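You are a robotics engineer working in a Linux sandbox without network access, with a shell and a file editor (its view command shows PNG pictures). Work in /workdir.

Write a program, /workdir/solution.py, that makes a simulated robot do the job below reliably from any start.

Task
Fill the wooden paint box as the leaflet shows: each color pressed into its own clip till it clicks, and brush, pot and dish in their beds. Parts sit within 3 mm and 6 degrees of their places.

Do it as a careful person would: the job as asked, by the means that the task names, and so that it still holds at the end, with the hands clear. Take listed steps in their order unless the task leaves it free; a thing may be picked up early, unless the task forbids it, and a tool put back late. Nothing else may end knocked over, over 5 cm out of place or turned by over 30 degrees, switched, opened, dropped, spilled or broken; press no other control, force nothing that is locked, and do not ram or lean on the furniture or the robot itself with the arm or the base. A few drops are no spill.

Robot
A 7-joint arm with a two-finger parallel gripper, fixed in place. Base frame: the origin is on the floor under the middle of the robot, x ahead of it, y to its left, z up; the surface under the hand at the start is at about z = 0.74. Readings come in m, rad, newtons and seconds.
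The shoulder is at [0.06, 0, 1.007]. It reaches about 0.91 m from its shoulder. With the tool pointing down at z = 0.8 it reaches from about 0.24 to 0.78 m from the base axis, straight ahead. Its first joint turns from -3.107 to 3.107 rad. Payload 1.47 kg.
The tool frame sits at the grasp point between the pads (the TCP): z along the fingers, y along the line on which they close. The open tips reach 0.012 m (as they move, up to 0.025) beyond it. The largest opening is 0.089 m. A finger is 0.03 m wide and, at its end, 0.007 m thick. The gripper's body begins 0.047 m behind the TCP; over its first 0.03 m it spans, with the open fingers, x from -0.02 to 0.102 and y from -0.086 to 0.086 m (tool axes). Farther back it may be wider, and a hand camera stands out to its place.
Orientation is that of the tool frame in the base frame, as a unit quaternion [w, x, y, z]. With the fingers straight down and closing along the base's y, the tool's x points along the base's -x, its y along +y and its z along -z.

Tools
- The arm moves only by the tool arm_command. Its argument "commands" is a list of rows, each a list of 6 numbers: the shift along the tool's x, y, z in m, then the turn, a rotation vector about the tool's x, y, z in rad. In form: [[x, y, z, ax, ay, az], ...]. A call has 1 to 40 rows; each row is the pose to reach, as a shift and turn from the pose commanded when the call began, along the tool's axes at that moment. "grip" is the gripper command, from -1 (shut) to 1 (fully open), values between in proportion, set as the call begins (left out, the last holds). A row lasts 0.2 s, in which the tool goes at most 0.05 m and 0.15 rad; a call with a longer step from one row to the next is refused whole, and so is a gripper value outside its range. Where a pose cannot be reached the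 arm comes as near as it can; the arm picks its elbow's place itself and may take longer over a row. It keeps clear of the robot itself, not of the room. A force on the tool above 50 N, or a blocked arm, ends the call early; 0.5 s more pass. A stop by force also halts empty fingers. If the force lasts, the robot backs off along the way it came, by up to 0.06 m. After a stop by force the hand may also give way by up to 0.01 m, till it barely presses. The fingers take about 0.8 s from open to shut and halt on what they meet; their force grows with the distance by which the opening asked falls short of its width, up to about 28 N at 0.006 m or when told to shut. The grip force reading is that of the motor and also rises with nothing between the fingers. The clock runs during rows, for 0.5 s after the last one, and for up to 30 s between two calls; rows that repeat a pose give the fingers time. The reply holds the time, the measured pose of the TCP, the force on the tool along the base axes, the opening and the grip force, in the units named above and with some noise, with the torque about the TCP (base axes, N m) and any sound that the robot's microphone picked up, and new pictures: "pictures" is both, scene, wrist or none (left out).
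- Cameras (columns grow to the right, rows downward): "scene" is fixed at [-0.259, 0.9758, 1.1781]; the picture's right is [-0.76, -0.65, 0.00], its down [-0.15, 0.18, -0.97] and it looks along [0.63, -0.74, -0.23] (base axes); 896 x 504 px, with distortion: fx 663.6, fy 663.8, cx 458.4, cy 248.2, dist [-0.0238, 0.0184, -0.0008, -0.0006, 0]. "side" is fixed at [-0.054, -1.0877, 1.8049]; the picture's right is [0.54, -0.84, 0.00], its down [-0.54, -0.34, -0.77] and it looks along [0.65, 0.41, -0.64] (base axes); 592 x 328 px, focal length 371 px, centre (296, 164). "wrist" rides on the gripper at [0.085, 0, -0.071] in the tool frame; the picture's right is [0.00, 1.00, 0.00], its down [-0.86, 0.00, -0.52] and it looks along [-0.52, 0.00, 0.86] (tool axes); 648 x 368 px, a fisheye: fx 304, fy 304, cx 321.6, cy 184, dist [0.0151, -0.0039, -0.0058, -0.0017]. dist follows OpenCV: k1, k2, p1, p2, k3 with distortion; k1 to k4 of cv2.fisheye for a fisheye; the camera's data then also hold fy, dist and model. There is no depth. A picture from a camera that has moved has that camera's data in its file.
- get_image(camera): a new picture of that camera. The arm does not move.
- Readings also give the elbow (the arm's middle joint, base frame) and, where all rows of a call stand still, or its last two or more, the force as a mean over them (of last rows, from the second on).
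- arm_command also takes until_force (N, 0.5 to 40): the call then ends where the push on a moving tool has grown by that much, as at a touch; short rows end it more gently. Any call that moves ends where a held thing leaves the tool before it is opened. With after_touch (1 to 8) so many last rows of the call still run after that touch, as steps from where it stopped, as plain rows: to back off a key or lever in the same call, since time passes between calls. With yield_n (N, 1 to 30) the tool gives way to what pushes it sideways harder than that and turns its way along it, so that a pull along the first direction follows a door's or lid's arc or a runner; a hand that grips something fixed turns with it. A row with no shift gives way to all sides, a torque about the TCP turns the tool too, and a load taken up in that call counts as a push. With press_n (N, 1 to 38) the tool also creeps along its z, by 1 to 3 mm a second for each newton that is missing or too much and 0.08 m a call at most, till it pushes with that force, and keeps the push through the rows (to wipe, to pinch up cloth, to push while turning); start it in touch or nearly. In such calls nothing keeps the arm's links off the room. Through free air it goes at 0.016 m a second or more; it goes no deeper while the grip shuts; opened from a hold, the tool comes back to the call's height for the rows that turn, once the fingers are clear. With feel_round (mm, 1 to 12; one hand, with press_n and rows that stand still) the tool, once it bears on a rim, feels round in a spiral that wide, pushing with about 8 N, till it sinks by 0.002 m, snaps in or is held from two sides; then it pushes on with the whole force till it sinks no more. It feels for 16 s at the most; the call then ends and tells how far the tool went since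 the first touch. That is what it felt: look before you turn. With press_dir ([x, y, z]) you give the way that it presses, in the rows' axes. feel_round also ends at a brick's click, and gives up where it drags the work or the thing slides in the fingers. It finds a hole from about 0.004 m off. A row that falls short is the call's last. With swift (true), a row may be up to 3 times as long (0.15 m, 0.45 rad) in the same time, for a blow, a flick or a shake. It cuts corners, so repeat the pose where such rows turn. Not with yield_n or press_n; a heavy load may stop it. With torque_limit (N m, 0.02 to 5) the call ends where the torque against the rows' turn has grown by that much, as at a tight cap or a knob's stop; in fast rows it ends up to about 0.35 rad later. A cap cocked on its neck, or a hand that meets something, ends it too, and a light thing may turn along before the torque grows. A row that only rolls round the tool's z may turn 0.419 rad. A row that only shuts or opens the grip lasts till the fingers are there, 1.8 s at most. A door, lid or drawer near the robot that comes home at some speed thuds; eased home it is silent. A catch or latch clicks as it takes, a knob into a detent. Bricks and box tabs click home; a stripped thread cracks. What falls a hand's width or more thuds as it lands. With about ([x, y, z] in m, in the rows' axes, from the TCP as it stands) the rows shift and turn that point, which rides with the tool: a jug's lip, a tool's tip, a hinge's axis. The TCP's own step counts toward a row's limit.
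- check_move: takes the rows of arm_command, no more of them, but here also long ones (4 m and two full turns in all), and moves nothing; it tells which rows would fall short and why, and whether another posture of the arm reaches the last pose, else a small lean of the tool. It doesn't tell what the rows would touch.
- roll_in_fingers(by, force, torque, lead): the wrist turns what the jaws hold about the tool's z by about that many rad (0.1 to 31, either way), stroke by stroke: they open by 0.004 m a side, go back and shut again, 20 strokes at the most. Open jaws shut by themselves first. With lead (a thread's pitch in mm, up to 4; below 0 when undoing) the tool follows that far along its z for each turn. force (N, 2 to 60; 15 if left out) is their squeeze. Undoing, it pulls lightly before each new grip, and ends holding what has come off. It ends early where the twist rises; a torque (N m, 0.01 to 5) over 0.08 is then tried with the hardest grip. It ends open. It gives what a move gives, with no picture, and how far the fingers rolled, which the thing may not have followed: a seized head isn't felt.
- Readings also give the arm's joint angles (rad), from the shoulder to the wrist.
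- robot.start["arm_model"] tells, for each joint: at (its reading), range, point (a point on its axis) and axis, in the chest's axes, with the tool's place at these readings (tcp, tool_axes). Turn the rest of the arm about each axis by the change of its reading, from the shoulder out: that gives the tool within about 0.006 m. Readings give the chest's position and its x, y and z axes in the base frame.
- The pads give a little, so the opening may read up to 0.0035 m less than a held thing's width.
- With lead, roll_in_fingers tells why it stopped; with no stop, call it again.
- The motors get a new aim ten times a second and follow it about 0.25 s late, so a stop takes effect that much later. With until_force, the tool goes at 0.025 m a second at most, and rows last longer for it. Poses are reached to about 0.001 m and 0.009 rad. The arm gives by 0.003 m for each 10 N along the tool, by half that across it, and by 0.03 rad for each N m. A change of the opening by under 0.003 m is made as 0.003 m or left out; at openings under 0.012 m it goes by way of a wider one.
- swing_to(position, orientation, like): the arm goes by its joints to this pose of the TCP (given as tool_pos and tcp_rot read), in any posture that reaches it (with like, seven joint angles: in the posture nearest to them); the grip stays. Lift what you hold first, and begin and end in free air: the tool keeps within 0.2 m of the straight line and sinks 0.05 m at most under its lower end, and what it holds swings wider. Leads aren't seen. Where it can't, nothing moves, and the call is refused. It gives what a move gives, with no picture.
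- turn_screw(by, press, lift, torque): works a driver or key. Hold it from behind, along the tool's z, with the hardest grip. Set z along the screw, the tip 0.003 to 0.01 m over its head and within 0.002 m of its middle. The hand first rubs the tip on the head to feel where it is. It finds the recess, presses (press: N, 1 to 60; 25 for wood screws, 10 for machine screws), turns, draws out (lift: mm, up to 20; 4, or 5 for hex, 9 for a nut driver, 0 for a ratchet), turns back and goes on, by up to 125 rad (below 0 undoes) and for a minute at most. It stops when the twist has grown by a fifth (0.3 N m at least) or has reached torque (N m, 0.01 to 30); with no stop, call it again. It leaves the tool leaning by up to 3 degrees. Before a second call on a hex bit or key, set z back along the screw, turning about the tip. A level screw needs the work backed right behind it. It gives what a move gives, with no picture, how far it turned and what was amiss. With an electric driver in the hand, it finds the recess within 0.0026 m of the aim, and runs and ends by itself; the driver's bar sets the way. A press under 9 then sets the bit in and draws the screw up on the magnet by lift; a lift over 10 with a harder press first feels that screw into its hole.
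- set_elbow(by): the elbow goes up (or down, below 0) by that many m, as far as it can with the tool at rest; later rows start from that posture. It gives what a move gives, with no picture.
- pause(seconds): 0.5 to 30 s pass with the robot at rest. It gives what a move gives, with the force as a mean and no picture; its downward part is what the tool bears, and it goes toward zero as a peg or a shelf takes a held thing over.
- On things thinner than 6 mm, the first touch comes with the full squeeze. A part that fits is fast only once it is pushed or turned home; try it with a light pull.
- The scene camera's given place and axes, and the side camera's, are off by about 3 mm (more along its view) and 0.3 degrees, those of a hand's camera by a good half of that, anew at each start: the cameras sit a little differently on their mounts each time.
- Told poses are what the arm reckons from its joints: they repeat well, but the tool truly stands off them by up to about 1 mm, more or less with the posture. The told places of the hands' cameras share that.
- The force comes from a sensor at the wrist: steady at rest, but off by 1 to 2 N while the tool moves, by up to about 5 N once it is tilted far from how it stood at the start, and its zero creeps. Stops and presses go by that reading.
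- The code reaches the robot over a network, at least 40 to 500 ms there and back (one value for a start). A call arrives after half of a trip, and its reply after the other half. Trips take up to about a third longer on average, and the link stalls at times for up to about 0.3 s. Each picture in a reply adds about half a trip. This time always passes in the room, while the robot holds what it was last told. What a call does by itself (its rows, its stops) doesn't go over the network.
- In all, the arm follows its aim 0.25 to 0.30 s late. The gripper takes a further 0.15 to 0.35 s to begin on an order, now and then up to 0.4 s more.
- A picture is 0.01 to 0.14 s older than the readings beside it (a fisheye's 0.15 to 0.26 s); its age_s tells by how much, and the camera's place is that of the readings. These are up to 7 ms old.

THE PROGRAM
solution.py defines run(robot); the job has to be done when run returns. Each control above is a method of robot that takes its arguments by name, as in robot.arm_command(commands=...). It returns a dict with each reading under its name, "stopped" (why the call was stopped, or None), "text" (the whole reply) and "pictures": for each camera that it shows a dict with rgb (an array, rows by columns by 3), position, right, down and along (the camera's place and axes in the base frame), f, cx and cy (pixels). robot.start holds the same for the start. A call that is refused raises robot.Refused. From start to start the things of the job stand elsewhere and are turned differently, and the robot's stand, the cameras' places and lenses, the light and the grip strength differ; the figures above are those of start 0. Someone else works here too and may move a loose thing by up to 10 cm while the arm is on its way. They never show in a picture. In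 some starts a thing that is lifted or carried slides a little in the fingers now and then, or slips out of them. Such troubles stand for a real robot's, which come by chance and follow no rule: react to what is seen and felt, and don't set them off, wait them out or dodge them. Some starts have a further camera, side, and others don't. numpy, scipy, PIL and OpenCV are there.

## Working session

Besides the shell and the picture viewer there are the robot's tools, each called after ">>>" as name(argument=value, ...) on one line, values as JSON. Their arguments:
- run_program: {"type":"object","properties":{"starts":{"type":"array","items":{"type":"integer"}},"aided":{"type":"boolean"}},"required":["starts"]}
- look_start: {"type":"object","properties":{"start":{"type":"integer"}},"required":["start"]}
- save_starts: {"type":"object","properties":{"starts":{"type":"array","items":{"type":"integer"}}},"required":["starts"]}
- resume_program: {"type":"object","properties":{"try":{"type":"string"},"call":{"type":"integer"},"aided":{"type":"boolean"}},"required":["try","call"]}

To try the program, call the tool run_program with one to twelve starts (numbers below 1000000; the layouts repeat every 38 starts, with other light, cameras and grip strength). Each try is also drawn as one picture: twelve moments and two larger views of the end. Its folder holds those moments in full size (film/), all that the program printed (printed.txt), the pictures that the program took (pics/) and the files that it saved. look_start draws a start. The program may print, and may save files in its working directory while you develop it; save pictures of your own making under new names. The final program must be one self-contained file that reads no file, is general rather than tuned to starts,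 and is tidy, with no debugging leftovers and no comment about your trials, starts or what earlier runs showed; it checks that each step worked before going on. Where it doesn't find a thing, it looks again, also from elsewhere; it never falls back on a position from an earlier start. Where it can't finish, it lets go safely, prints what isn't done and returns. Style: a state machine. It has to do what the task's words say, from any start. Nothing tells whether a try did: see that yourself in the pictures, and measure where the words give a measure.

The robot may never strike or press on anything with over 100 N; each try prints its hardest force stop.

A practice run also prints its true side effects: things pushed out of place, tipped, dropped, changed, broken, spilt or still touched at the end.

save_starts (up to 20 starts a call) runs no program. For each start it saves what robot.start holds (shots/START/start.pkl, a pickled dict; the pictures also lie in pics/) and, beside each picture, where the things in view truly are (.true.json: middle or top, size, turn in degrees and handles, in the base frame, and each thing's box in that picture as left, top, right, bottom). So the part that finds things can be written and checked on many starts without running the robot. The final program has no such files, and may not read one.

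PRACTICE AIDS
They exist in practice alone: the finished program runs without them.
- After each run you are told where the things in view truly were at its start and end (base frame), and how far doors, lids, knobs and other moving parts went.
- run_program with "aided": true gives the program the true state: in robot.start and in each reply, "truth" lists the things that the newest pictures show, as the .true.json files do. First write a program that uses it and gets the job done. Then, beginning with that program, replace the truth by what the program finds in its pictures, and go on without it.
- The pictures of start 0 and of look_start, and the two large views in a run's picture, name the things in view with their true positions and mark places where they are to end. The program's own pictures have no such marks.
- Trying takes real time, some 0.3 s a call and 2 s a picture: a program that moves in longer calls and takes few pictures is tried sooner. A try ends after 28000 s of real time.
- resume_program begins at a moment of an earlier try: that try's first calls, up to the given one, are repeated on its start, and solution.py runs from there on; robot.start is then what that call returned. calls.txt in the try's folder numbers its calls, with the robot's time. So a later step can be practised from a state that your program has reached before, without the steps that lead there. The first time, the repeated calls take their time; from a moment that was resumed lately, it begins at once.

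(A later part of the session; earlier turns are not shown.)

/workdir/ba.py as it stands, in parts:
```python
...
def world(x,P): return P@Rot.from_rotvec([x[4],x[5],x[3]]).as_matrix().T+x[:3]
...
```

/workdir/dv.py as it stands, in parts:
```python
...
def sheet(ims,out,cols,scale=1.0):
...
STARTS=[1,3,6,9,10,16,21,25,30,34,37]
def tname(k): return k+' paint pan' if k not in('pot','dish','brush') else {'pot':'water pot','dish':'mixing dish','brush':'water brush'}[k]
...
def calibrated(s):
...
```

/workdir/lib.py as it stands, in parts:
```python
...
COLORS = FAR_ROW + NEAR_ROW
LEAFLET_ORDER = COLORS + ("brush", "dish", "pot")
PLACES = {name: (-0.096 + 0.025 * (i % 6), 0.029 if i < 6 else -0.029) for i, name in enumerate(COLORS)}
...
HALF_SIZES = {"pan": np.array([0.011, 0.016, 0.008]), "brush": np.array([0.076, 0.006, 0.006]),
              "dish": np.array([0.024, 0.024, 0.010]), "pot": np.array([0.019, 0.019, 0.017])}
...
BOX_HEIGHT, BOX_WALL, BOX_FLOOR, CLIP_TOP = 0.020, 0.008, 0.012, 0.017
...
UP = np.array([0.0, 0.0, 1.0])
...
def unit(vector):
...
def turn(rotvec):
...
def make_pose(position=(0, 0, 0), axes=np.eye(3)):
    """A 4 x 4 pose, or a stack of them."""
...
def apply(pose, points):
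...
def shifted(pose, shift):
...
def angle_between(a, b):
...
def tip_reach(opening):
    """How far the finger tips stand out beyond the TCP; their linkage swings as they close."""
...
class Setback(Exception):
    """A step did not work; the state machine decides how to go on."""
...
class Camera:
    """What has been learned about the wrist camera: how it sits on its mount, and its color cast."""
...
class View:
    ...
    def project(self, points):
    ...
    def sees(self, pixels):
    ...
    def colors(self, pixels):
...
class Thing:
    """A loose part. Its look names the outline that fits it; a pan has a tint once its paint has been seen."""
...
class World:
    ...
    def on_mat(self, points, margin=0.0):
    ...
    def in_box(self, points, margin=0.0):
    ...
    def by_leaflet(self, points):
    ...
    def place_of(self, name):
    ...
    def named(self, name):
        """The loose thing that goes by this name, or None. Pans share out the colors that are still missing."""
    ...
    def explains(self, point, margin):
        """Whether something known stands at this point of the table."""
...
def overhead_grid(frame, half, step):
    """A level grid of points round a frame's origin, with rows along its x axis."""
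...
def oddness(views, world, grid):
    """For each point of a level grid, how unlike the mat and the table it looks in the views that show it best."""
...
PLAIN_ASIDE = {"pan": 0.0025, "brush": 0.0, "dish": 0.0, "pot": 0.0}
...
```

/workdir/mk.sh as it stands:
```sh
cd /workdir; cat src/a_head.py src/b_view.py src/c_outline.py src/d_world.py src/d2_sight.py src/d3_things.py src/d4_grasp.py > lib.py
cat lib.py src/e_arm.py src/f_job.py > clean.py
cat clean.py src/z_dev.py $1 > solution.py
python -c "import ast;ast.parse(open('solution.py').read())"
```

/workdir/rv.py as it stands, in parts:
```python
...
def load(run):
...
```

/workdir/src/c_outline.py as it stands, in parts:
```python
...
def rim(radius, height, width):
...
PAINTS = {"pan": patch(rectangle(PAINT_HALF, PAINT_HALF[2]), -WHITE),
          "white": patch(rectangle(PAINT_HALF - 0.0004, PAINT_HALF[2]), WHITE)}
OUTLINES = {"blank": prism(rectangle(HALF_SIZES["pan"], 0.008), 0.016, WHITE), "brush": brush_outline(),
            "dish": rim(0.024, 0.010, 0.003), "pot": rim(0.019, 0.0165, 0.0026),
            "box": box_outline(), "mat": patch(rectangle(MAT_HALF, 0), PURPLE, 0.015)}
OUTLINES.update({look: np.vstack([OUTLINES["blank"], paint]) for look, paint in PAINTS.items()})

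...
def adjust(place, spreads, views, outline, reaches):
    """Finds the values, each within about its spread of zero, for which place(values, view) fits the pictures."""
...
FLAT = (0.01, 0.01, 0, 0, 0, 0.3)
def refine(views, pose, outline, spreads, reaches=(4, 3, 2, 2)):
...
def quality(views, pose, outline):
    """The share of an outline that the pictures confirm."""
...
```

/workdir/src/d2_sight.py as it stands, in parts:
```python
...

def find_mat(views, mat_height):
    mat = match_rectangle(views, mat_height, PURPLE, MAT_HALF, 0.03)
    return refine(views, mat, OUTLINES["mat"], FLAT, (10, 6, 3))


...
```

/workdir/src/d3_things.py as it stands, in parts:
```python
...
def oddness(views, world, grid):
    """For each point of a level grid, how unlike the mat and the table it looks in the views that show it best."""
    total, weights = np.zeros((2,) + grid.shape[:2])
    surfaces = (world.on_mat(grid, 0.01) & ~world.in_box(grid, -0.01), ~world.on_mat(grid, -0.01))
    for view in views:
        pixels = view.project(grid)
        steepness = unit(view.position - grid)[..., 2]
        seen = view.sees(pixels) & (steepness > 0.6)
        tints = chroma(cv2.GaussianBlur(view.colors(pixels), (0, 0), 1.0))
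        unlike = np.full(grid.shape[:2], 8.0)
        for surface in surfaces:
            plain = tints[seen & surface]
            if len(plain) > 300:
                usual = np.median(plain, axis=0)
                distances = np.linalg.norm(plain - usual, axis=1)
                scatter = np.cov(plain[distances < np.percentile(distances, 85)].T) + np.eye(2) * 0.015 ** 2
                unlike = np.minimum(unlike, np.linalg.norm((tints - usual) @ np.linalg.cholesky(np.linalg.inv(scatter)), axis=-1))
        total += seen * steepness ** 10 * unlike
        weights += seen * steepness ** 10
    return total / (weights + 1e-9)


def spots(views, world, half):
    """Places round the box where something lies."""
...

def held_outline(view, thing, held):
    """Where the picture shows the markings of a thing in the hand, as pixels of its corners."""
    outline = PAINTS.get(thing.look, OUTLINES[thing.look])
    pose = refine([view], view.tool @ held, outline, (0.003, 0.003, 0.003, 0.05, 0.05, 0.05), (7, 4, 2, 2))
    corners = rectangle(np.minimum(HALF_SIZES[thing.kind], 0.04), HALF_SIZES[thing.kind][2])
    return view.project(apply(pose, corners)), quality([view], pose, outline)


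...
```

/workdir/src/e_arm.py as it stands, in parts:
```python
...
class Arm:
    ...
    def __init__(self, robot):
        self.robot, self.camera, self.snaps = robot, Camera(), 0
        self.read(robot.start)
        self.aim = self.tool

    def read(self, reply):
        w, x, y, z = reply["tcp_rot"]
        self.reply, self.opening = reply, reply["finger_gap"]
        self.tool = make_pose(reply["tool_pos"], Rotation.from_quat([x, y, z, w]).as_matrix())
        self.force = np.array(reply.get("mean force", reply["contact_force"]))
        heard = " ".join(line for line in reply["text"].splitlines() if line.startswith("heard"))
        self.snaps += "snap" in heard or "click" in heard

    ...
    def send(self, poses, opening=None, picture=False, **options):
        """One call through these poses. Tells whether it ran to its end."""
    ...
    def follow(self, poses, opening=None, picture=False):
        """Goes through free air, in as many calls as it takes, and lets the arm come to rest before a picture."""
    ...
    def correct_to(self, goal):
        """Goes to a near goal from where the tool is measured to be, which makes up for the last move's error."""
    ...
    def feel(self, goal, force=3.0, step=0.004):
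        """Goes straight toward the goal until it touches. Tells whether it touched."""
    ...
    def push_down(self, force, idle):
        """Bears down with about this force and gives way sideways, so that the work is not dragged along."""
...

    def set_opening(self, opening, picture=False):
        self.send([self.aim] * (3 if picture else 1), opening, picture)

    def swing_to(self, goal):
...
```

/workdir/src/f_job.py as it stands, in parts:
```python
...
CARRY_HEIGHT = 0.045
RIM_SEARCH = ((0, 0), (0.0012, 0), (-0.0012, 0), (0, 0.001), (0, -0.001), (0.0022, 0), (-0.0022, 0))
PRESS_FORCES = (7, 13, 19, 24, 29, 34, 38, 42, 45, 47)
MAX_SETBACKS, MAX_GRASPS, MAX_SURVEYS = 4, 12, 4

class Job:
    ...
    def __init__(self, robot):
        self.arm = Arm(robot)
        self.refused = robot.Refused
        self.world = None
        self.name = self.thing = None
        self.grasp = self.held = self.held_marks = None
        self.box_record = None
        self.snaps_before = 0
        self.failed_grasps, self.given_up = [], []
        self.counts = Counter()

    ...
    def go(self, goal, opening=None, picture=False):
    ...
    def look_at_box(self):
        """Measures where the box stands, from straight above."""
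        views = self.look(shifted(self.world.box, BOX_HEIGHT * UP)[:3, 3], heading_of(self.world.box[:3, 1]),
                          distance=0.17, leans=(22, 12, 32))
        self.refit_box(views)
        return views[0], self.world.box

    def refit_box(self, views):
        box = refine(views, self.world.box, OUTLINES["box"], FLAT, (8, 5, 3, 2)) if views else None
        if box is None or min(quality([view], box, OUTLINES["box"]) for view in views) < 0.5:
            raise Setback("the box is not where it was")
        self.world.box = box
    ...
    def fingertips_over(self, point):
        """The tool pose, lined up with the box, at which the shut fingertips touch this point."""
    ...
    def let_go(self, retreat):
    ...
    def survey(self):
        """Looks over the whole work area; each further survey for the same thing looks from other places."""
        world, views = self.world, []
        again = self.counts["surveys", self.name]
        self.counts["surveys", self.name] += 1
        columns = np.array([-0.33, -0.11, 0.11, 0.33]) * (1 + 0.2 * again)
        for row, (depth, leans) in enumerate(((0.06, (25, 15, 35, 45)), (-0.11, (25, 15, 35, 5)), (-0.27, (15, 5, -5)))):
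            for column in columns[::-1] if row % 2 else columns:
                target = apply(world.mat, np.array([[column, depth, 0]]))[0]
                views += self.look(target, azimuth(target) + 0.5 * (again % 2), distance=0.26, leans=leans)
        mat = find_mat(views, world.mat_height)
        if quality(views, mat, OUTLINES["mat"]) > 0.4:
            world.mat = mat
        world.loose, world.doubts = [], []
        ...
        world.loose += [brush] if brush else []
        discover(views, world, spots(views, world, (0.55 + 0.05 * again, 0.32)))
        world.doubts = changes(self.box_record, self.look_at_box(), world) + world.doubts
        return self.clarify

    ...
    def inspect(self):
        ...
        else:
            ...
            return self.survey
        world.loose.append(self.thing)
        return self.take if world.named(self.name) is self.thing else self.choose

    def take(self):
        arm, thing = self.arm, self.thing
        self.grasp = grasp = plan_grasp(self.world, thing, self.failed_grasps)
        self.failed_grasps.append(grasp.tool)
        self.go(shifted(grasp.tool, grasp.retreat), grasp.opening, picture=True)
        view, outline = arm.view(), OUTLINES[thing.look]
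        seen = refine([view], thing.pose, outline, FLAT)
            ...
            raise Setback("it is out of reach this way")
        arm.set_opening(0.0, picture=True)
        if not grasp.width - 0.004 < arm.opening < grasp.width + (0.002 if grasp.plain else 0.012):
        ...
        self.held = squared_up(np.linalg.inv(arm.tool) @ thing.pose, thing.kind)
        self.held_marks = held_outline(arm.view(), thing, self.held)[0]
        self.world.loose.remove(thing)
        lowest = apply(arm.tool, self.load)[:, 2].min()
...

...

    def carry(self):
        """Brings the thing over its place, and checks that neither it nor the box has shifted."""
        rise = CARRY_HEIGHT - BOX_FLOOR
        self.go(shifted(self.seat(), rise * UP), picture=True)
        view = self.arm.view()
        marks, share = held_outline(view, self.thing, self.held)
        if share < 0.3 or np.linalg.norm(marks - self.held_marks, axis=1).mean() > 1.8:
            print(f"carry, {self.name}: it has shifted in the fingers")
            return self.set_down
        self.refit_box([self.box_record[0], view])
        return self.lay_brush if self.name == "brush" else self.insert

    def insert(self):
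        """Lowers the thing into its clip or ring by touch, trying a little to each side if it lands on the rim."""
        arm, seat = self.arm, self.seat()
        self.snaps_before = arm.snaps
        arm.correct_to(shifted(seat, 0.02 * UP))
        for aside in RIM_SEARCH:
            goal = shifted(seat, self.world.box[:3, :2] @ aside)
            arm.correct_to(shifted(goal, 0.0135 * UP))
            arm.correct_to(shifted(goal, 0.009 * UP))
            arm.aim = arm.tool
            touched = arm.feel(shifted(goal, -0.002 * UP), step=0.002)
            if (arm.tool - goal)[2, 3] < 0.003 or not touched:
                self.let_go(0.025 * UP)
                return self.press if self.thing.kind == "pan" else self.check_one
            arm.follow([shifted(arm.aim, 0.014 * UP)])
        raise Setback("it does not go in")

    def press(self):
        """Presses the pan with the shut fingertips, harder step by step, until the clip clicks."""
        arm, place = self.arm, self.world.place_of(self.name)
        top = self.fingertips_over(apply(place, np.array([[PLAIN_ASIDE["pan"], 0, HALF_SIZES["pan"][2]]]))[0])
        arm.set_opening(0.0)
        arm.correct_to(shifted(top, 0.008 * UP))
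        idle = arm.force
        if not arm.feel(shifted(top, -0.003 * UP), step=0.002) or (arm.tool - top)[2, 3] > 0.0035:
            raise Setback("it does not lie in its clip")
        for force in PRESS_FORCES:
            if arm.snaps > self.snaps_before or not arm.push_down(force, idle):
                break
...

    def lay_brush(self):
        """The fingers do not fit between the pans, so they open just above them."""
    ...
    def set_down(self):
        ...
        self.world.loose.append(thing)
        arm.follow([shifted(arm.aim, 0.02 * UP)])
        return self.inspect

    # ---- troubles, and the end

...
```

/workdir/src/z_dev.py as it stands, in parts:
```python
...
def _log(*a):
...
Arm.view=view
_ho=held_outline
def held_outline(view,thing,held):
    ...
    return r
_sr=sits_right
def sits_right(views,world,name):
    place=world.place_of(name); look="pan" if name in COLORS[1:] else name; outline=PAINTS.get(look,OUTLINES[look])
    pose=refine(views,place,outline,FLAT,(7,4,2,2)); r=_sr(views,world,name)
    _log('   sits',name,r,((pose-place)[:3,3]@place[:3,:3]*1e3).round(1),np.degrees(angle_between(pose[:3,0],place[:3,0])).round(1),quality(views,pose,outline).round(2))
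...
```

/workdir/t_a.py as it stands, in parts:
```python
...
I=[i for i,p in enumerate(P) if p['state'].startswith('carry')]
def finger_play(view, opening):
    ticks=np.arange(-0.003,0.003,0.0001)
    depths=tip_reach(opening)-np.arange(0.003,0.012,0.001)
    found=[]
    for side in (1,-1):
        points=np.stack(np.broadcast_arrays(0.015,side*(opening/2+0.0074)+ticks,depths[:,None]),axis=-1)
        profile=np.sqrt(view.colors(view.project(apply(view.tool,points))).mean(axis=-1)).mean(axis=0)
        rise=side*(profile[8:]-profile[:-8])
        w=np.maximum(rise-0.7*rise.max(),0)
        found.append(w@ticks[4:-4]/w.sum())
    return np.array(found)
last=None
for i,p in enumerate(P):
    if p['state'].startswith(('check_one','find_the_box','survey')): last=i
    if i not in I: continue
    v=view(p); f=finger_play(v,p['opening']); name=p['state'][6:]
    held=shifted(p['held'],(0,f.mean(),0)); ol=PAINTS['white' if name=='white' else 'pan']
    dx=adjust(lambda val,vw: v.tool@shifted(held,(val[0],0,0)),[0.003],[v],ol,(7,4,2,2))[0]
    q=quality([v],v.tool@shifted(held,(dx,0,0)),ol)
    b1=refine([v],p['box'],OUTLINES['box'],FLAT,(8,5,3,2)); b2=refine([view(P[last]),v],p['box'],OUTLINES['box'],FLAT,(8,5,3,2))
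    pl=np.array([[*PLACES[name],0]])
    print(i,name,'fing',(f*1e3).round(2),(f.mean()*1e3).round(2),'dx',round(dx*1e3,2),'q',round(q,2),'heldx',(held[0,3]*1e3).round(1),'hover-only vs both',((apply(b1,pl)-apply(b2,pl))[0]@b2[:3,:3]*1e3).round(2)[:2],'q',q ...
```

```bash
cd /workdir && export OMP_NUM_THREADS=1 OPENBLAS_NUM_THREADS=1 && python - <<'E'
import re
def sub(f,a,b):
    s=open(f).read(); assert s.count(a)==1,(f,a,s.count(a)); open(f,'w').write(s.replace(a,b))
f='src/d3_things.py'
sub(f,'''    surfaces = (world.on_mat(grid, 0.01) & ~world.in_box(grid, -0.01), ~world.on_mat(grid, -0.01))
''','''    surfaces = ((world.on_mat(grid, 0.01) & ~world.in_box(grid, -0.01), world.on_mat(grid, -0.025)),
                (~world.on_mat(grid, -0.01) & ~world.by_leaflet(grid), ~world.on_mat(grid, 0.015)))
''')
sub(f,'''        for surface in surfaces:
            plain = tints[seen & surface]
''','''        for core, extent in surfaces:
            plain = tints[seen & core]
''')
sub(f,'''                unlike = np.minimum(unlike, np.linalg.norm((tints - usual) @ np.linalg.cholesky(np.linalg.inv(scatter)), axis=-1))
''','''                scaled = (tints[extent] - usual) @ np.linalg.cholesky(np.linalg.inv(scatter))
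                unlike[extent] = np.minimum(unlike[extent], np.linalg.norm(scaled, axis=-1))
''')
s=open(f).read(); s=s[:s.index('def held_outline')]+'''def finger_play(view, opening):
    """How far both fingers stand aside from the tool's middle, from the outer edges of their dark tips."""
    ticks, depths = np.arange(-0.003, 0.003, 0.0001), tip_reach(opening) - np.arange(0.003, 0.012, 0.001)
    edges = []
    for side in (1, -1):
        points = np.stack(np.broadcast_arrays(0.015, side * (opening / 2 + 0.0074) + ticks, depths[:, None]), axis=-1)
        profile = np.sqrt(view.colors(view.project(apply(view.tool, points))).mean(axis=-1)).mean(axis=0)
        rise = side * (profile[8:] - profile[:-8])
        edges.append(np.average(ticks[4:-4], weights=np.maximum(rise - 0.7 * rise.max(), 1e-9)))
    return np.mean(edges) if np.ptp(edges) < 0.0012 else 0.0


def seen_in_hand(view, thing, held, opening):
    """A thing's pose in the hand as the picture shows it, or None where it has slid too far.

    White paint is too faint in the shadow of the hand to be measured there.
    """
    held = shifted(held, (0, finger_play(view, opening) - held[1, 3], 0))
    if thing.look == "white":
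        return held
    outline = PAINTS.get(thing.look, OUTLINES[thing.look])
    if thing.kind == "pan":
        outline = outline[apply(held, outline[:, 0])[:, 0] > held[0, 3] + 0.009]
    slide = adjust(lambda values, _: view.tool @ shifted(held, (values[0], 0, 0)), [0.003], [view], outline, (7, 4, 2, 2))[0]
    held = shifted(held, (slide, 0, 0))
    return held if abs(slide) < 0.002 and quality([view], view.tool @ held, outline) > 0.3 else None


def sits_right(views, world, name):
    """Whether the pictures show the named thing in its place, well within 3 mm and 6 degrees."""
    place = world.place_of(name)
    look = "pan" if name in COLORS[1:] else name
    outline = PAINTS.get(look, OUTLINES[look])
    pose = refine(views, place, outline, FLAT, (2, 2) if name == "white" else (7, 4, 2, 2))
    askew = 0 if name in ("dish", "pot") else angle_between(pose[:3, 0], place[:3, 0])
    return quality(views, pose, outline) > 0.25 and np.linalg.norm((pose - place)[:3, 3]) < 0.0026 and askew < 0.09
'''
open(f,'w').write(s)

f='src/c_outline.py'
sub(f,'''OUTLINES.update({look''','''OUTLINES["box sides"] = OUTLINES["box"][np.abs(OUTLINES["box"][:, 1, 1]) < 1e-9]
OUTLINES.update({look''')

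f='src/e_arm.py'
sub(f,'self.robot, self.camera, self.snaps = robot, Camera(), 0','self.robot, self.camera, self.clicked = robot, Camera(), False')
sub(f,'self.snaps += "snap" in heard or "click" in heard','self.clicked |= "snap" in heard or "click" in heard')
sub(f,'''    def set_opening(self, opening, picture=False):
        self.send([self.aim] * (3 if picture else 1), opening, picture)
''','''    def feel_round(self):
        """Bears lightly on a rim and circles until the held thing sinks in."""
        self.send([self.aim] * 3, press_n=8, feel_round=3)
        self.aim = self.tool

    def set_opening(self, opening):
        self.send([self.aim], opening)
''')

f='src/f_job.py'
sub(f,'''RIM_SEARCH = ((0, 0), (0.0012, 0), (-0.0012, 0), (0, 0.001), (0, -0.001), (0.0022, 0), (-0.0022, 0))
''','''ON_RIM, BLOCKED = 0.0026, 0.0085
''')
sub(f,'MAX_SETBACKS, MAX_GRASPS, MAX_SURVEYS = 4, 12, 4','MAX_SETBACKS, MAX_GRASPS, MAX_SURVEYS = 6, 12, 4')
sub(f,'''        self.grasp = self.held = self.held_marks = None
        self.box_record = None
        self.snaps_before = 0
        self.failed_grasps, self.given_up = [], []
''','''        self.grasp = self.held = self.box_record = None
        self.failed_grasps, self.clicked, self.given_up = [], [], []
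''')
sub(f,'''        self.refit_box(views)
        return views[0], self.world.box

    def refit_box(self, views):
        box = refine(views, self.world.box, OUTLINES["box"], FLAT, (8, 5, 3, 2)) if views else None
        if box is None or min(quality([view], box, OUTLINES["box"]) for view in views) < 0.5:
''','''        self.refit_box(views, OUTLINES["box"])
        return views[0], self.world.box

    def refit_box(self, views, outline):
        box = refine(views, self.world.box, outline, FLAT, (8, 5, 3, 2)) if views else None
        if box is None or quality(views, box, outline) < 0.5:
''')
sub(f,'(0.55 + 0.05 * again, 0.32)','(0.55 + 0.05 * again, 0.285)')
sub(f,'''        world.loose.append(self.thing)
        return self.take if world.named(self.name) is self.thing else self.choose
''','''        world.loose.append(self.thing)
        if world.named(self.name) is not self.thing:
            return self.choose
        if np.linalg.norm(self.thing.position - world.place_of(self.name)[:3, 3]) > 0.0025 or self.thing.tilt > 0.1:
            return self.take
        world.loose.remove(self.thing)
        self.arm.clicked = self.name in self.clicked
        return self.press if self.thing.kind == "pan" else self.check_one
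''')
sub(f,'arm.set_opening(0.0, picture=True)','arm.set_opening(0.0)')
sub(f,'''        self.held_marks = held_outline(arm.view(), thing, self.held)[0]
''','')
s=open(f).read(); a=s.index('    def carry(self)'); b=s.index('    def lay_brush')
s=s[:a]+'''    def carry(self):
        """Brings the thing over its place, and measures there how it sits in the hand and where the box stands."""
        self.go(shifted(self.seat(), (CARRY_HEIGHT - BOX_FLOOR) * UP), picture=True)
        view = self.arm.view()
        held = seen_in_hand(view, self.thing, self.held, self.arm.opening)
        if held is None:
            print(f"carry, {self.name}: it has slid in the fingers")
            return self.set_down
        self.held = held
        self.refit_box([view], OUTLINES["box sides"])
        return self.lay_brush if self.name == "brush" else self.insert

    def insert(self):
        """Lowers the thing into its clip or ring by touch, and feels round for the opening if it lands on the rim."""
        arm, seat = self.arm, self.seat()
        arm.clicked = False
        arm.correct_to(shifted(seat, 0.02 * UP))
        for last_try in (False, False, True):
            arm.correct_to(shifted(seat, 0.0135 * UP))
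            arm.correct_to(shifted(seat, 0.009 * UP))
            arm.aim = arm.tool
            arm.feel(shifted(seat, -0.002 * UP), step=0.002)
            miss = (arm.tool - seat)[:3, 3]
            if miss[2] < ON_RIM or np.linalg.norm(miss[:2]) < 0.0003 or last_try:
                break
            arm.follow([shifted(arm.aim, 0.012 * UP)])
        if ON_RIM < miss[2] < BLOCKED:
            arm.feel_round()
            miss = (arm.tool - seat)[:3, 3]
            self.world.box = shifted(self.world.box, miss * (1, 1, 0))
        if miss[2] > ON_RIM and not arm.clicked:
            raise Setback("it does not go in")
        self.let_go(0.025 * UP)
        return self.press if self.thing.kind == "pan" else self.check_one

    def press(self):
        """Presses the pan with the shut fingertips, harder step by step, until the clip clicks."""
        arm, place = self.arm, self.world.place_of(self.name)
        top = self.fingertips_over(apply(place, np.array([[PLAIN_ASIDE["pan"], 0, HALF_SIZES["pan"][2]]]))[0])
        if arm.tool[2, 3] > top[2, 3] + 0.04:
            self.go(shifted(top, 0.03 * UP), 0.0)
        arm.set_opening(0.0)
        arm.correct_to(shifted(top, 0.008 * UP))
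        idle = arm.force
        if not arm.feel(shifted(top, -0.003 * UP), step=0.002) or (arm.tool - top)[2, 3] > 0.0035:
            raise Setback("it does not lie in its clip")
        for force in PRESS_FORCES:
            if not arm.push_down(force, idle) or arm.clicked:
                break
        arm.send([shifted(top, 0.01 * UP), shifted(top, 0.03 * UP)])
        if not arm.clicked:
            raise Setback("the clip did not click")
        self.clicked.append(self.name)
        return self.check_one

'''+s[b:]
open(f,'w').write(s)
sub(f,'''        arm.follow([shifted(arm.aim, 0.02 * UP)])
        return self.inspect
''','''        arm.follow([shifted(arm.aim, 0.02 * UP)])
        self.look_at_box()
        return self.inspect
''')

f='src/z_dev.py'
s=open(f).read(); a=s.index('_ho=held_outline'); b=s.index('_sr=sits_right')
s=s[:a]+'''_ho=seen_in_hand
def seen_in_hand(view,thing,held,opening):
    r=_ho(view,thing,held,opening)
    _log('   inhand',None if r is None else ((r-held)[:3,3]*1e3).round(2))
    return r
'''+s[b:]
s=s.replace("pose=refine(views,place,outline,FLAT,(7,4,2,2))","pose=refine(views,place,outline,FLAT,(2,2) if name=='white' else (7,4,2,2))")
open(f,'w').write(s)
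E
sh mk.sh && cat > t_c.py <<'E'
from rv import *
from dv import *
P=load('011_start0')
for i,p in enumerate(P):
    if p['state'].startswith('carry'):
        name=p['state'][6:]; v=view(p)
        r=seen_in_hand(v,Thing('white' if name=='white' else 'pan',None),p['held'],p['opening'])
        b=refine([v],p['box'],OUTLINES['box sides'],FLAT,(8,5,3,2))
        print(name,None if r is None else ((r-p['held'])[:2,3]*1e3).round(1),((b-p['box'])[:3,3]@b[:3,:3]*1e3).round(2)[:2],quality([v],b,OUTLINES['box sides']).round(2),end=' | ')
    if p['state'].startswith('check_one'):
        v=view(p); W=World(refine([v],p['box'],OUTLINES['box'],FLAT,(8,5,3,2)),p['mat']); pl=W.place_of('white'); q=refine([v],pl,PAINTS['white'],FLAT,(2,2))
        print('\n white',sits_right([v],W,'white'),((q-pl)[:2,3]*1e3).round(1),quality([v],q,PAINTS['white']).round(2))
S=[p for p in P[:25] if p['state'].startswith('survey')][:-1]
V=[view(p) for p in S]; W=World(P[25]['box'],P[25]['mat'])
for h in (0.32,0.285):
    S=spots(V,W,(0.55,h)); loc=((np.array(S)-W.mat[:3,3])@W.mat[:3,:3])[:,:2]
    print(h,len(S),'pot' ,[l.round(3) for l in loc if np.linalg.norm(l-(0.16,0.1))<0.03], 'edge',(loc[:,1]<-0.38).sum())
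for s in STARTS:
    D,V,W=calibrated(s); sv=[v for v,d in zip(V,D) if d['tag']=='survey']; T=D[9]['truth']
    S=np.array(spots(sv,W,(0.55,0.285))); C=np.array([T[tname(k)]['centre'] for k in LEAFLET_ORDER])
    d=np.linalg.norm(S[:,None,:2]-C[None,:,:2],axis=-1)
    far=[((S[k]-W.mat[:3,3])@W.mat[:3,:3]).round(2)[:2].tolist() for k in range(len(S)) if d[k].min()>0.035 and d[k,12]>0.08 and not W.explains(S[k],0.008)]
    print(s,len(S),'missed',[(k,d[:,j].min().round(3)) for j,k in enumerate(LEAFLET_ORDER) if d[:,j].min()>0.012],'false',far)
E
python t_c.py
```

```text
white [ 0.  -0.8] [0.48 0.02] 0.97 | 
 white True [-0.1 -0.7] 0.73
yellow [ 0.2 -1. ] [ 1.16 -0.14] 0.97 | yellow [-0.3 -0.8] [ 1.5  -0.42] 0.97 | yellow [ 0.7 -1.1] [ 0.32 -0.05] 0.97 | yellow [ 0.4 -1.2] [ 0.2 -0.1] 0.97 | 
 white True [ 0.4 -1. ] 0.72
orange [ 0.1 -0.8] [ 1.06 -0.03] 0.97 | 
 white True [ 0.1 -1. ] 0.77
red None [ 1.83 -0.43] 0.97 | red [-0.1 -0.9] [ 1.87 -0.42] 0.97 | 
 white True [ 0.3 -1.2] 0.7
pink [ 1.  -0.9] [ 2.09 -0.19] 0.97 | pink [ 1.4 -1.4] [2.15 0.03] 0.97 | pink [ 1.5 -0.9] [ 3.61 -0.56] 0.97 | pink [ 1.1 -1. ] [ 2.69 -0.69] 0.97 | pink [ 1.5 -1. ] [ 2.43 -0.86] 0.97 | pink [ 1.1 -1. ] [ 2.04 -0.78] 0.97 | 
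 white True [ 0.1 -0.9] 0.71
purple [ 0.6 -1. ] [ 2.62 -0.38] 0.95 | purple [ 0.3 -0.9] [ 1.62 -0.26] 0.97 | 
 white True [ 0.4 -1.1] 0.71
blue [ 0.7 -0.7] [-1.98 -0.21] 0.97 | blue [-0.  -0.6] [-1.   -0.17] 0.97 | blue [ 1.7 -0.8] [-1.52 -0.48] 0.97 | blue [-0.5 -0.7] [-1.56 -0.57] 0.97 | 
 white True [ 0.  -0.8] 0.79
teal [-0. -1.] [-0.78 -0.1 ] 0.97 | teal [-0.3 -1. ] [-0.82  0.07] 0.97 | teal [-0.1 -1. ] [-0.02 -0.1 ] 0.97 | 
 white True [-0.  -0.9] 0.72
green [-0.2 -0.7] [-1.56 -0.17] 0.97 | 
 white True [ 0.1 -0.3] 0.79
brown [ 0.  -0.7] [ 0.11 -0.16] 0.97 | brown [-0.4 -0.8] [-1.21 -0.17] 0.97 | 0.32 39 pot [array([0.16 , 0.102]), array([0.162, 0.08 ])] edge 9
0.285 30 pot [array([0.16 , 0.102]), array([0.162, 0.08 ])] edge 0
1 27 missed [] false []
3 33 missed [] false []
6 32 missed [('pink', np.float64(0.172))] false []
9 29 missed [] false []
10 33 missed [] false []
16 30 missed [] false []
21 32 missed [] false []
25 32 missed [] false [[-0.27, -0.19]]
30 32 missed [] false []
34 33 missed [] false []
37 30 missed [] false []
```

```bash
cd /workdir && export OMP_NUM_THREADS=1 OPENBLAS_NUM_THREADS=1 && cat > t_c.py <<'E'
from rv import *
from dv import *
D,V,W=calibrated(6); sv=[v for v,d in zip(V,D) if d['tag']=='survey']; T=D[9]['truth']
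t=T[tname('pink')]; print(t['centre'],t['tilt'],(np.array(t['centre'])-W.mat[:3,3])@W.mat[:3,:3],len(sv))
print([(d['tag'],d['truth'].get(tname('pink'),{}).get('centre')) for d in D[:22]])
grid = overhead_grid(W.mat @ make_pose((0, -0.1, 0.011)), (0.55,0.285), 0.002); V=sv
o=oddness(V,W,grid)
col=sum(v.colors(v.project(grid))*(v.sees(v.project(grid))*unit(v.position-grid)[...,2]**10)[...,None] for v in V)/(1e-9+sum((v.sees(v.project(grid))*unit(v.position-grid)[...,2]**10)[...,None] for v in V))
sheet([np.clip(col,0,255).astype(np.uint8)[::-1].copy(),(np.clip(o/8,0,1)*255).astype(np.uint8)[::-1].copy()],'v/a.png',2,1.4)
E
python t_c.py
```

```text
[0.266, 0.263, 0.748] 0 [-0.16384624 -0.34436356 -0.001     ] 8
[('start', [0.266, 0.263, 0.748]), ('home', [0.266, 0.263, 0.748]), ('survey', [0.266, 0.263, 0.748]), ('survey', [0.266, 0.263, 0.748]), ('survey', [0.266, 0.263, 0.748]), ('survey', [0.266, 0.263, 0.748]), ('survey', [0.266, 0.263, 0.748]), ('survey', [0.266, 0.263, 0.748]), ('survey', [0.266, 0.263, 0.748]), ('survey', [0.266, 0.263, 0.748]), ('box', [0.266, 0.263, 0.748]), ('box', [0.266, 0.263, 0.748]), ('box', [0.266, 0.263, 0.748]), ('box', [0.266, 0.263, 0.748]), ('close grey', [0.266, 0.263, 0.748]), ('close grey', [0.266, 0.263, 0.748]), ('close dish', [0.266, 0.263, 0.748]), ('close dish', [0.266, 0.263, 0.748]), ('close white', [0.266, 0.263, 0.748]), ('close white', [0.266, 0.263, 0.748]), ('close green', [0.266, 0.263, 0.748]), ('close green', [0.266, 0.263, 0.748])]
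```

View /workdir/v/a.png

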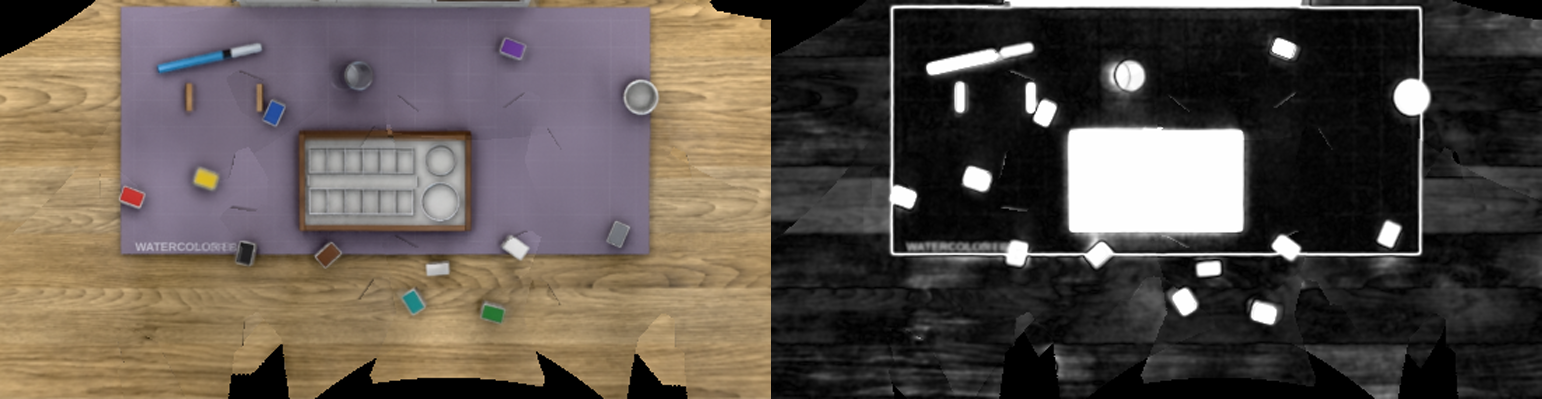

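```bash
cd /workdir && export OMP_NUM_THREADS=1 OPENBLAS_NUM_THREADS=1 && python - <<'E'
def sub(f,a,b):
    s=open(f).read(); assert s.count(a)==1,(f,a,s.count(a)); open(f,'w').write(s.replace(a,b))
sub('src/c_outline.py','''OUTLINES["box sides"] = OUTLINES["box"][np.abs(OUTLINES["box"][:, 1, 1]) < 1e-9]
''','')
sub('src/d2_sight.py','''def find_mat(''','''def line_up(view, box):
    """Corrects the box's heading and its place across its length, from a picture that looks along it."""
    def place(values, _):
        return box @ make_pose((0, values[0], 0), turn(values[1] * UP))

    long_sides = OUTLINES["box"][np.abs(OUTLINES["box"][:, 1, 1]) < 1e-9]
    box = place(adjust(place, (0.002, 0.02), [view], long_sides, (4, 3, 2)), view)
    return box if quality([view], box, long_sides) > 0.6 else None


def find_mat(''')
f='src/f_job.py'
sub(f,'''        self.refit_box(views, OUTLINES["box"])
        return views[0], self.world.box

    def refit_box(self, views, outline):
        box = refine(views, self.world.box, outline, FLAT, (8, 5, 3, 2)) if views else None
        if box is None or quality(views, box, outline) < 0.5:
            raise Setback("the box is not where it was")
        self.world.box = box
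''','''        box = refine(views, self.world.box, OUTLINES["box"], FLAT, (8, 5, 3, 2)) if views else None
        if box is None or quality(views, box, OUTLINES["box"]) < 0.5:
            raise Setback("the box is not where it was")
        self.world.box = box
        return views[0], box
''')
sub(f,'''        self.held = held
        self.refit_box([view], OUTLINES["box sides"])
''','''        box = line_up(view, self.world.box)
        if box is None:
            raise Setback("the box is not where it was")
        self.held, self.world.box = held, box
''')
E
sh mk.sh && cat > t_c.py <<'E'
from rv import *
P=load('011_start0')
for i,p in enumerate(P):
    if p['state'].startswith('carry'):
        name=p['state'][6:]; v=view(p); pl=np.array([[*PLACES[name],0]])
        b=line_up(v,p['box']); print(name,((apply(b,pl)-apply(p['box'],pl))[0]@b[:3,:3]*1e3).round(2)[:2],np.degrees(angle_between(b[:3,0],p['box'][:3,0])).round(2),end=' | ')
E
python t_c.py
```

```text
white [-0.03 -0.06] 0.05 | yellow [ 0.03 -0.07] 0.06 | yellow [ 0.03 -0.36] 0.05 | yellow [0.03 0.03] 0.06 | yellow [ 0.02 -0.04] 0.04 | orange [ 0.01 -0.  ] 0.02 | red [-0.01 -0.44] 0.02 | red [-0.   -0.43] 0.0 | pink [ 0.03 -0.2 ] 0.05 | pink [0.03 0.03] 0.06 | pink [-0.02 -0.55] 0.03 | pink [-0.01 -0.68] 0.02 | pink [-0.02 -0.85] 0.04 | pink [ 0.   -0.77] 0.01 | purple [-0.03 -0.35] 0.06 | purple [-0.03 -0.23] 0.06 | blue [-0.06 -0.01] 0.12 | blue [-0.05  0.01] 0.11 | blue [-0.04 -0.35] 0.08 | blue [-0.04 -0.44] 0.07 | teal [-0.07  0.06] 0.13 | teal [-0.07  0.24] 0.13 | teal [-0.07  0.09] 0.15 | green [-0.08 -0.04] 0.16 | brown [-0.07 -0.11] 0.13 | brown [-0.06 -0.13] 0.13 | 
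```

>>> run_program(starts=[0,9,30])

```text
start 0: the program ran to its end; ended at 1419 s after 525 calls; force stops 0; side effects: none; picture: runs/013_start0/film.png
truly, at the start (base frame, m): water pot middle [0.71, -0.105, 0.766], turned 35.0 degrees; mixing dish middle [0.633, -0.196, 0.759], turned -48.0 degrees; water brush middle [0.672, 0.315, 0.755], turned -166.0 degrees; white paint pan middle [0.545, -0.29, 0.757], turned 100.0 degrees; yellow paint pan middle [0.44, 0.402, 0.757], turned -57.0 degrees; orange paint pan middle [0.373, 0.061, 0.748], turned -62.0 degrees; red paint pan middle [0.322, 0.236, 0.748], turned 49.0 degrees; pink paint pan middle [0.44, 0.316, 0.757], turned -21.0 degrees; purple paint pan middle [0.655, 0.133, 0.757], turned 179.0 degrees; blue paint pan middle [0.646, 0.049, 0.757], turned 173.0 degrees; teal paint pan middle [0.451, -0.243, 0.757], turned 161.0 degrees; green paint pan middle [0.431, -0.106, 0.757], turned -35.0 degrees; brown paint pan middle [0.566, 0.403, 0.757], turned -43.0 degrees; grey paint pan middle [0.35, -0.124, 0.748], turned 166.0 degrees; black paint pan middle [0.501, 0.396, 0.757], turned 140.0 degrees; wooden paint box middle [0.535, 0.05, 0.759], turned -90.0 degrees
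truly, at the end (base frame, m): water pot middle [0.566, -0.03, 0.778], turned 48.0 degrees; mixing dish middle [0.508, -0.03, 0.771], turned -32.0 degrees; water brush middle [0.535, 0.082, 0.767], turned -90.0 degrees; white paint pan middle [0.564, 0.146, 0.769], turned 91.0 degrees; yellow paint pan middle [0.564, 0.121, 0.769], turned -89.0 degrees; orange paint pan middle [0.564, 0.096, 0.769], turned -89.0 degrees; red paint pan middle [0.564, 0.071, 0.769], turned -89.0 degrees; pink paint pan middle [0.565, 0.046, 0.769], turned -89.0 degrees; purple paint pan middle [0.565, 0.021, 0.769], turned 91.0 degrees; blue paint pan middle [0.506, 0.146, 0.769], turned 91.0 degrees; teal paint pan middle [0.506, 0.121, 0.769], turned 91.0 degrees; green paint pan middle [0.506, 0.096, 0.769], turned -89.0 degrees; brown paint pan middle [0.506, 0.071, 0.769], turned -89.0 degrees; grey paint pan middle [0.507, 0.046, 0.769], turned 91.0 degrees; black paint pan middle [0.507, 0.021, 0.769], turned 91.0 degrees; wooden paint box middle [0.536, 0.05, 0.759], turned -89.0 degrees
carry, red: it has slid in the fingers
insert, red: it does not go in
carry, blue: the arm did not get there (stopped in row 16: the held thing left the tool; the commanded pose is now the measured one)
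blue slipped out of the fingers
carry, brush: it has slid in the fingers
The box is filled.
t 1419.0 pics 156 calls 526

start 9: the program ran to its end; ended at 1762 s after 664 calls; force stops 0; side effects: none; picture: runs/013_start9/film.png
truly, at the start (base frame, m): water pot middle [0.747, 0.057, 0.766], turned -34.0 degrees; mixing dish middle [0.685, -0.402, 0.759], turned -167.0 degrees; water brush middle [0.677, 0.219, 0.755], turned 47.0 degrees; white paint pan middle [0.564, -0.398, 0.757], turned 11.0 degrees; yellow paint pan middle [0.438, 0.322, 0.757], turned -36.0 degrees; orange paint pan middle [0.493, -0.306, 0.757], turned -13.0 degrees; red paint pan middle [0.391, 0.102, 0.748], turned -166.0 degrees; pink paint pan middle [0.554, 0.254, 0.757], turned 135.0 degrees; purple paint pan middle [0.75, -0.192, 0.757], turned -3.0 degrees; blue paint pan middle [0.718, -0.058, 0.757], turned -120.0 degrees; teal paint pan middle [0.408, -0.243, 0.751], turned 170.0 degrees; green paint pan middle [0.54, -0.326, 0.757], turned -170.0 degrees; brown paint pan middle [0.527, 0.324, 0.757], turned 180.0 degrees; grey paint pan middle [0.303, -0.34, 0.748], turned 51.0 degrees; black paint pan middle [0.361, -0.076, 0.748], turned 112.0 degrees; wooden paint box middle [0.535, -0.05, 0.759], turned -90.0 degrees
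truly, at the end (base frame, m): water pot middle [0.566, -0.132, 0.778], turned -35.0 degrees; mixing dish middle [0.507, -0.133, 0.771], turned -108.0 degrees; water brush middle [0.532, -0.021, 0.767], turned -89.0 degrees; white paint pan middle [0.561, 0.044, 0.769], turned 91.0 degrees; yellow paint pan middle [0.561, 0.019, 0.769], turned -89.0 degrees; orange paint pan middle [0.562, -0.006, 0.769], turned -89.0 degrees; red paint pan middle [0.562, -0.031, 0.769], turned 91.0 degrees; pink paint pan middle [0.563, -0.056, 0.769], turned 91.0 degrees; purple paint pan middle [0.563, -0.081, 0.769], turned -89.0 degrees; blue paint pan middle [0.503, 0.043, 0.769], turned -89.0 degrees; teal paint pan middle [0.503, 0.018, 0.769], turned -89.0 degrees; green paint pan middle [0.504, -0.007, 0.769], turned -89.0 degrees; brown paint pan middle [0.504, -0.032, 0.769], turned 91.0 degrees; grey paint pan middle [0.505, -0.057, 0.769], turned 91.0 degrees; black paint pan middle [0.505, -0.082, 0.769], turned 91.0 degrees; wooden paint box middle [0.534, -0.052, 0.759], turned -89.0 degrees
insert, red: it does not go in
insert, red: it does not go in
carry, red: it has slid in the fingers
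insert, purple: it does not go in
insert, purple: it does not go in
carry, dish: it has slid in the fingers
The box is filled.
t 1761.9 pics 184 calls 665

start 30: the program ran to its end; ended at 1411 s after 557 calls; force stops 0; side effects: none; picture: runs/013_start30/film.png
truly, at the start (base frame, m): water pot middle [0.739, 0.32, 0.766], turned -169.0 degrees; mixing dish middle [0.729, -0.058, 0.759], turned -124.0 degrees; water brush middle [0.724, 0.482, 0.755], turned 150.0 degrees; white paint pan middle [0.382, 0.135, 0.748], turned -135.0 degrees; yellow paint pan middle [0.442, 0.521, 0.757], turned 162.0 degrees; orange paint pan middle [0.543, -0.01, 0.757], turned 118.0 degrees; red paint pan middle [0.423, 0.337, 0.755], turned -118.0 degrees; pink paint pan middle [0.494, 0.352, 0.757], turned 83.0 degrees; purple paint pan middle [0.663, 0.095, 0.757], turned -27.0 degrees; blue paint pan middle [0.629, 0.406, 0.757], turned -44.0 degrees; teal paint pan middle [0.419, 0.015, 0.754], turned -56.0 degrees; green paint pan middle [0.502, -0.135, 0.757], turned 144.0 degrees; brown paint pan middle [0.354, 0.431, 0.748], turned 133.0 degrees; grey paint pan middle [0.318, -0.052, 0.748], turned -11.0 degrees; black paint pan middle [0.517, 0.508, 0.757], turned -68.0 degrees; wooden paint box middle [0.535, 0.2, 0.759], turned -90.0 degrees
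truly, at the end (base frame, m): water pot middle [0.566, 0.121, 0.778], turned -176.0 degrees; mixing dish middle [0.506, 0.121, 0.771], turned -120.0 degrees; water brush middle [0.535, 0.231, 0.767], turned -89.0 degrees; white paint pan middle [0.564, 0.297, 0.769], turned 90.0 degrees; yellow paint pan middle [0.564, 0.272, 0.769], turned 91.0 degrees; orange paint pan middle [0.564, 0.247, 0.769], turned 90.0 degrees; red paint pan middle [0.564, 0.222, 0.769], turned 90.0 degrees; pink paint pan middle [0.564, 0.197, 0.769], turned 90.0 degrees; purple paint pan middle [0.565, 0.172, 0.769], turned -89.0 degrees; blue paint pan middle [0.506, 0.296, 0.769], turned -90.0 degrees; teal paint pan middle [0.506, 0.271, 0.769], turned -90.0 degrees; green paint pan middle [0.506, 0.246, 0.769], turned 90.0 degrees; brown paint pan middle [0.506, 0.221, 0.769], turned 91.0 degrees; grey paint pan middle [0.506, 0.196, 0.769], turned -90.0 degrees; black paint pan middle [0.507, 0.171, 0.769], turned -89.0 degrees; wooden paint box middle [0.535, 0.201, 0.759], turned -90.0 degrees
insert, pink: it does not go in
insert, brown: it does not go in
insert, black: it does not go in
The box is filled.
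t 1410.6 pics 139 calls 558
```

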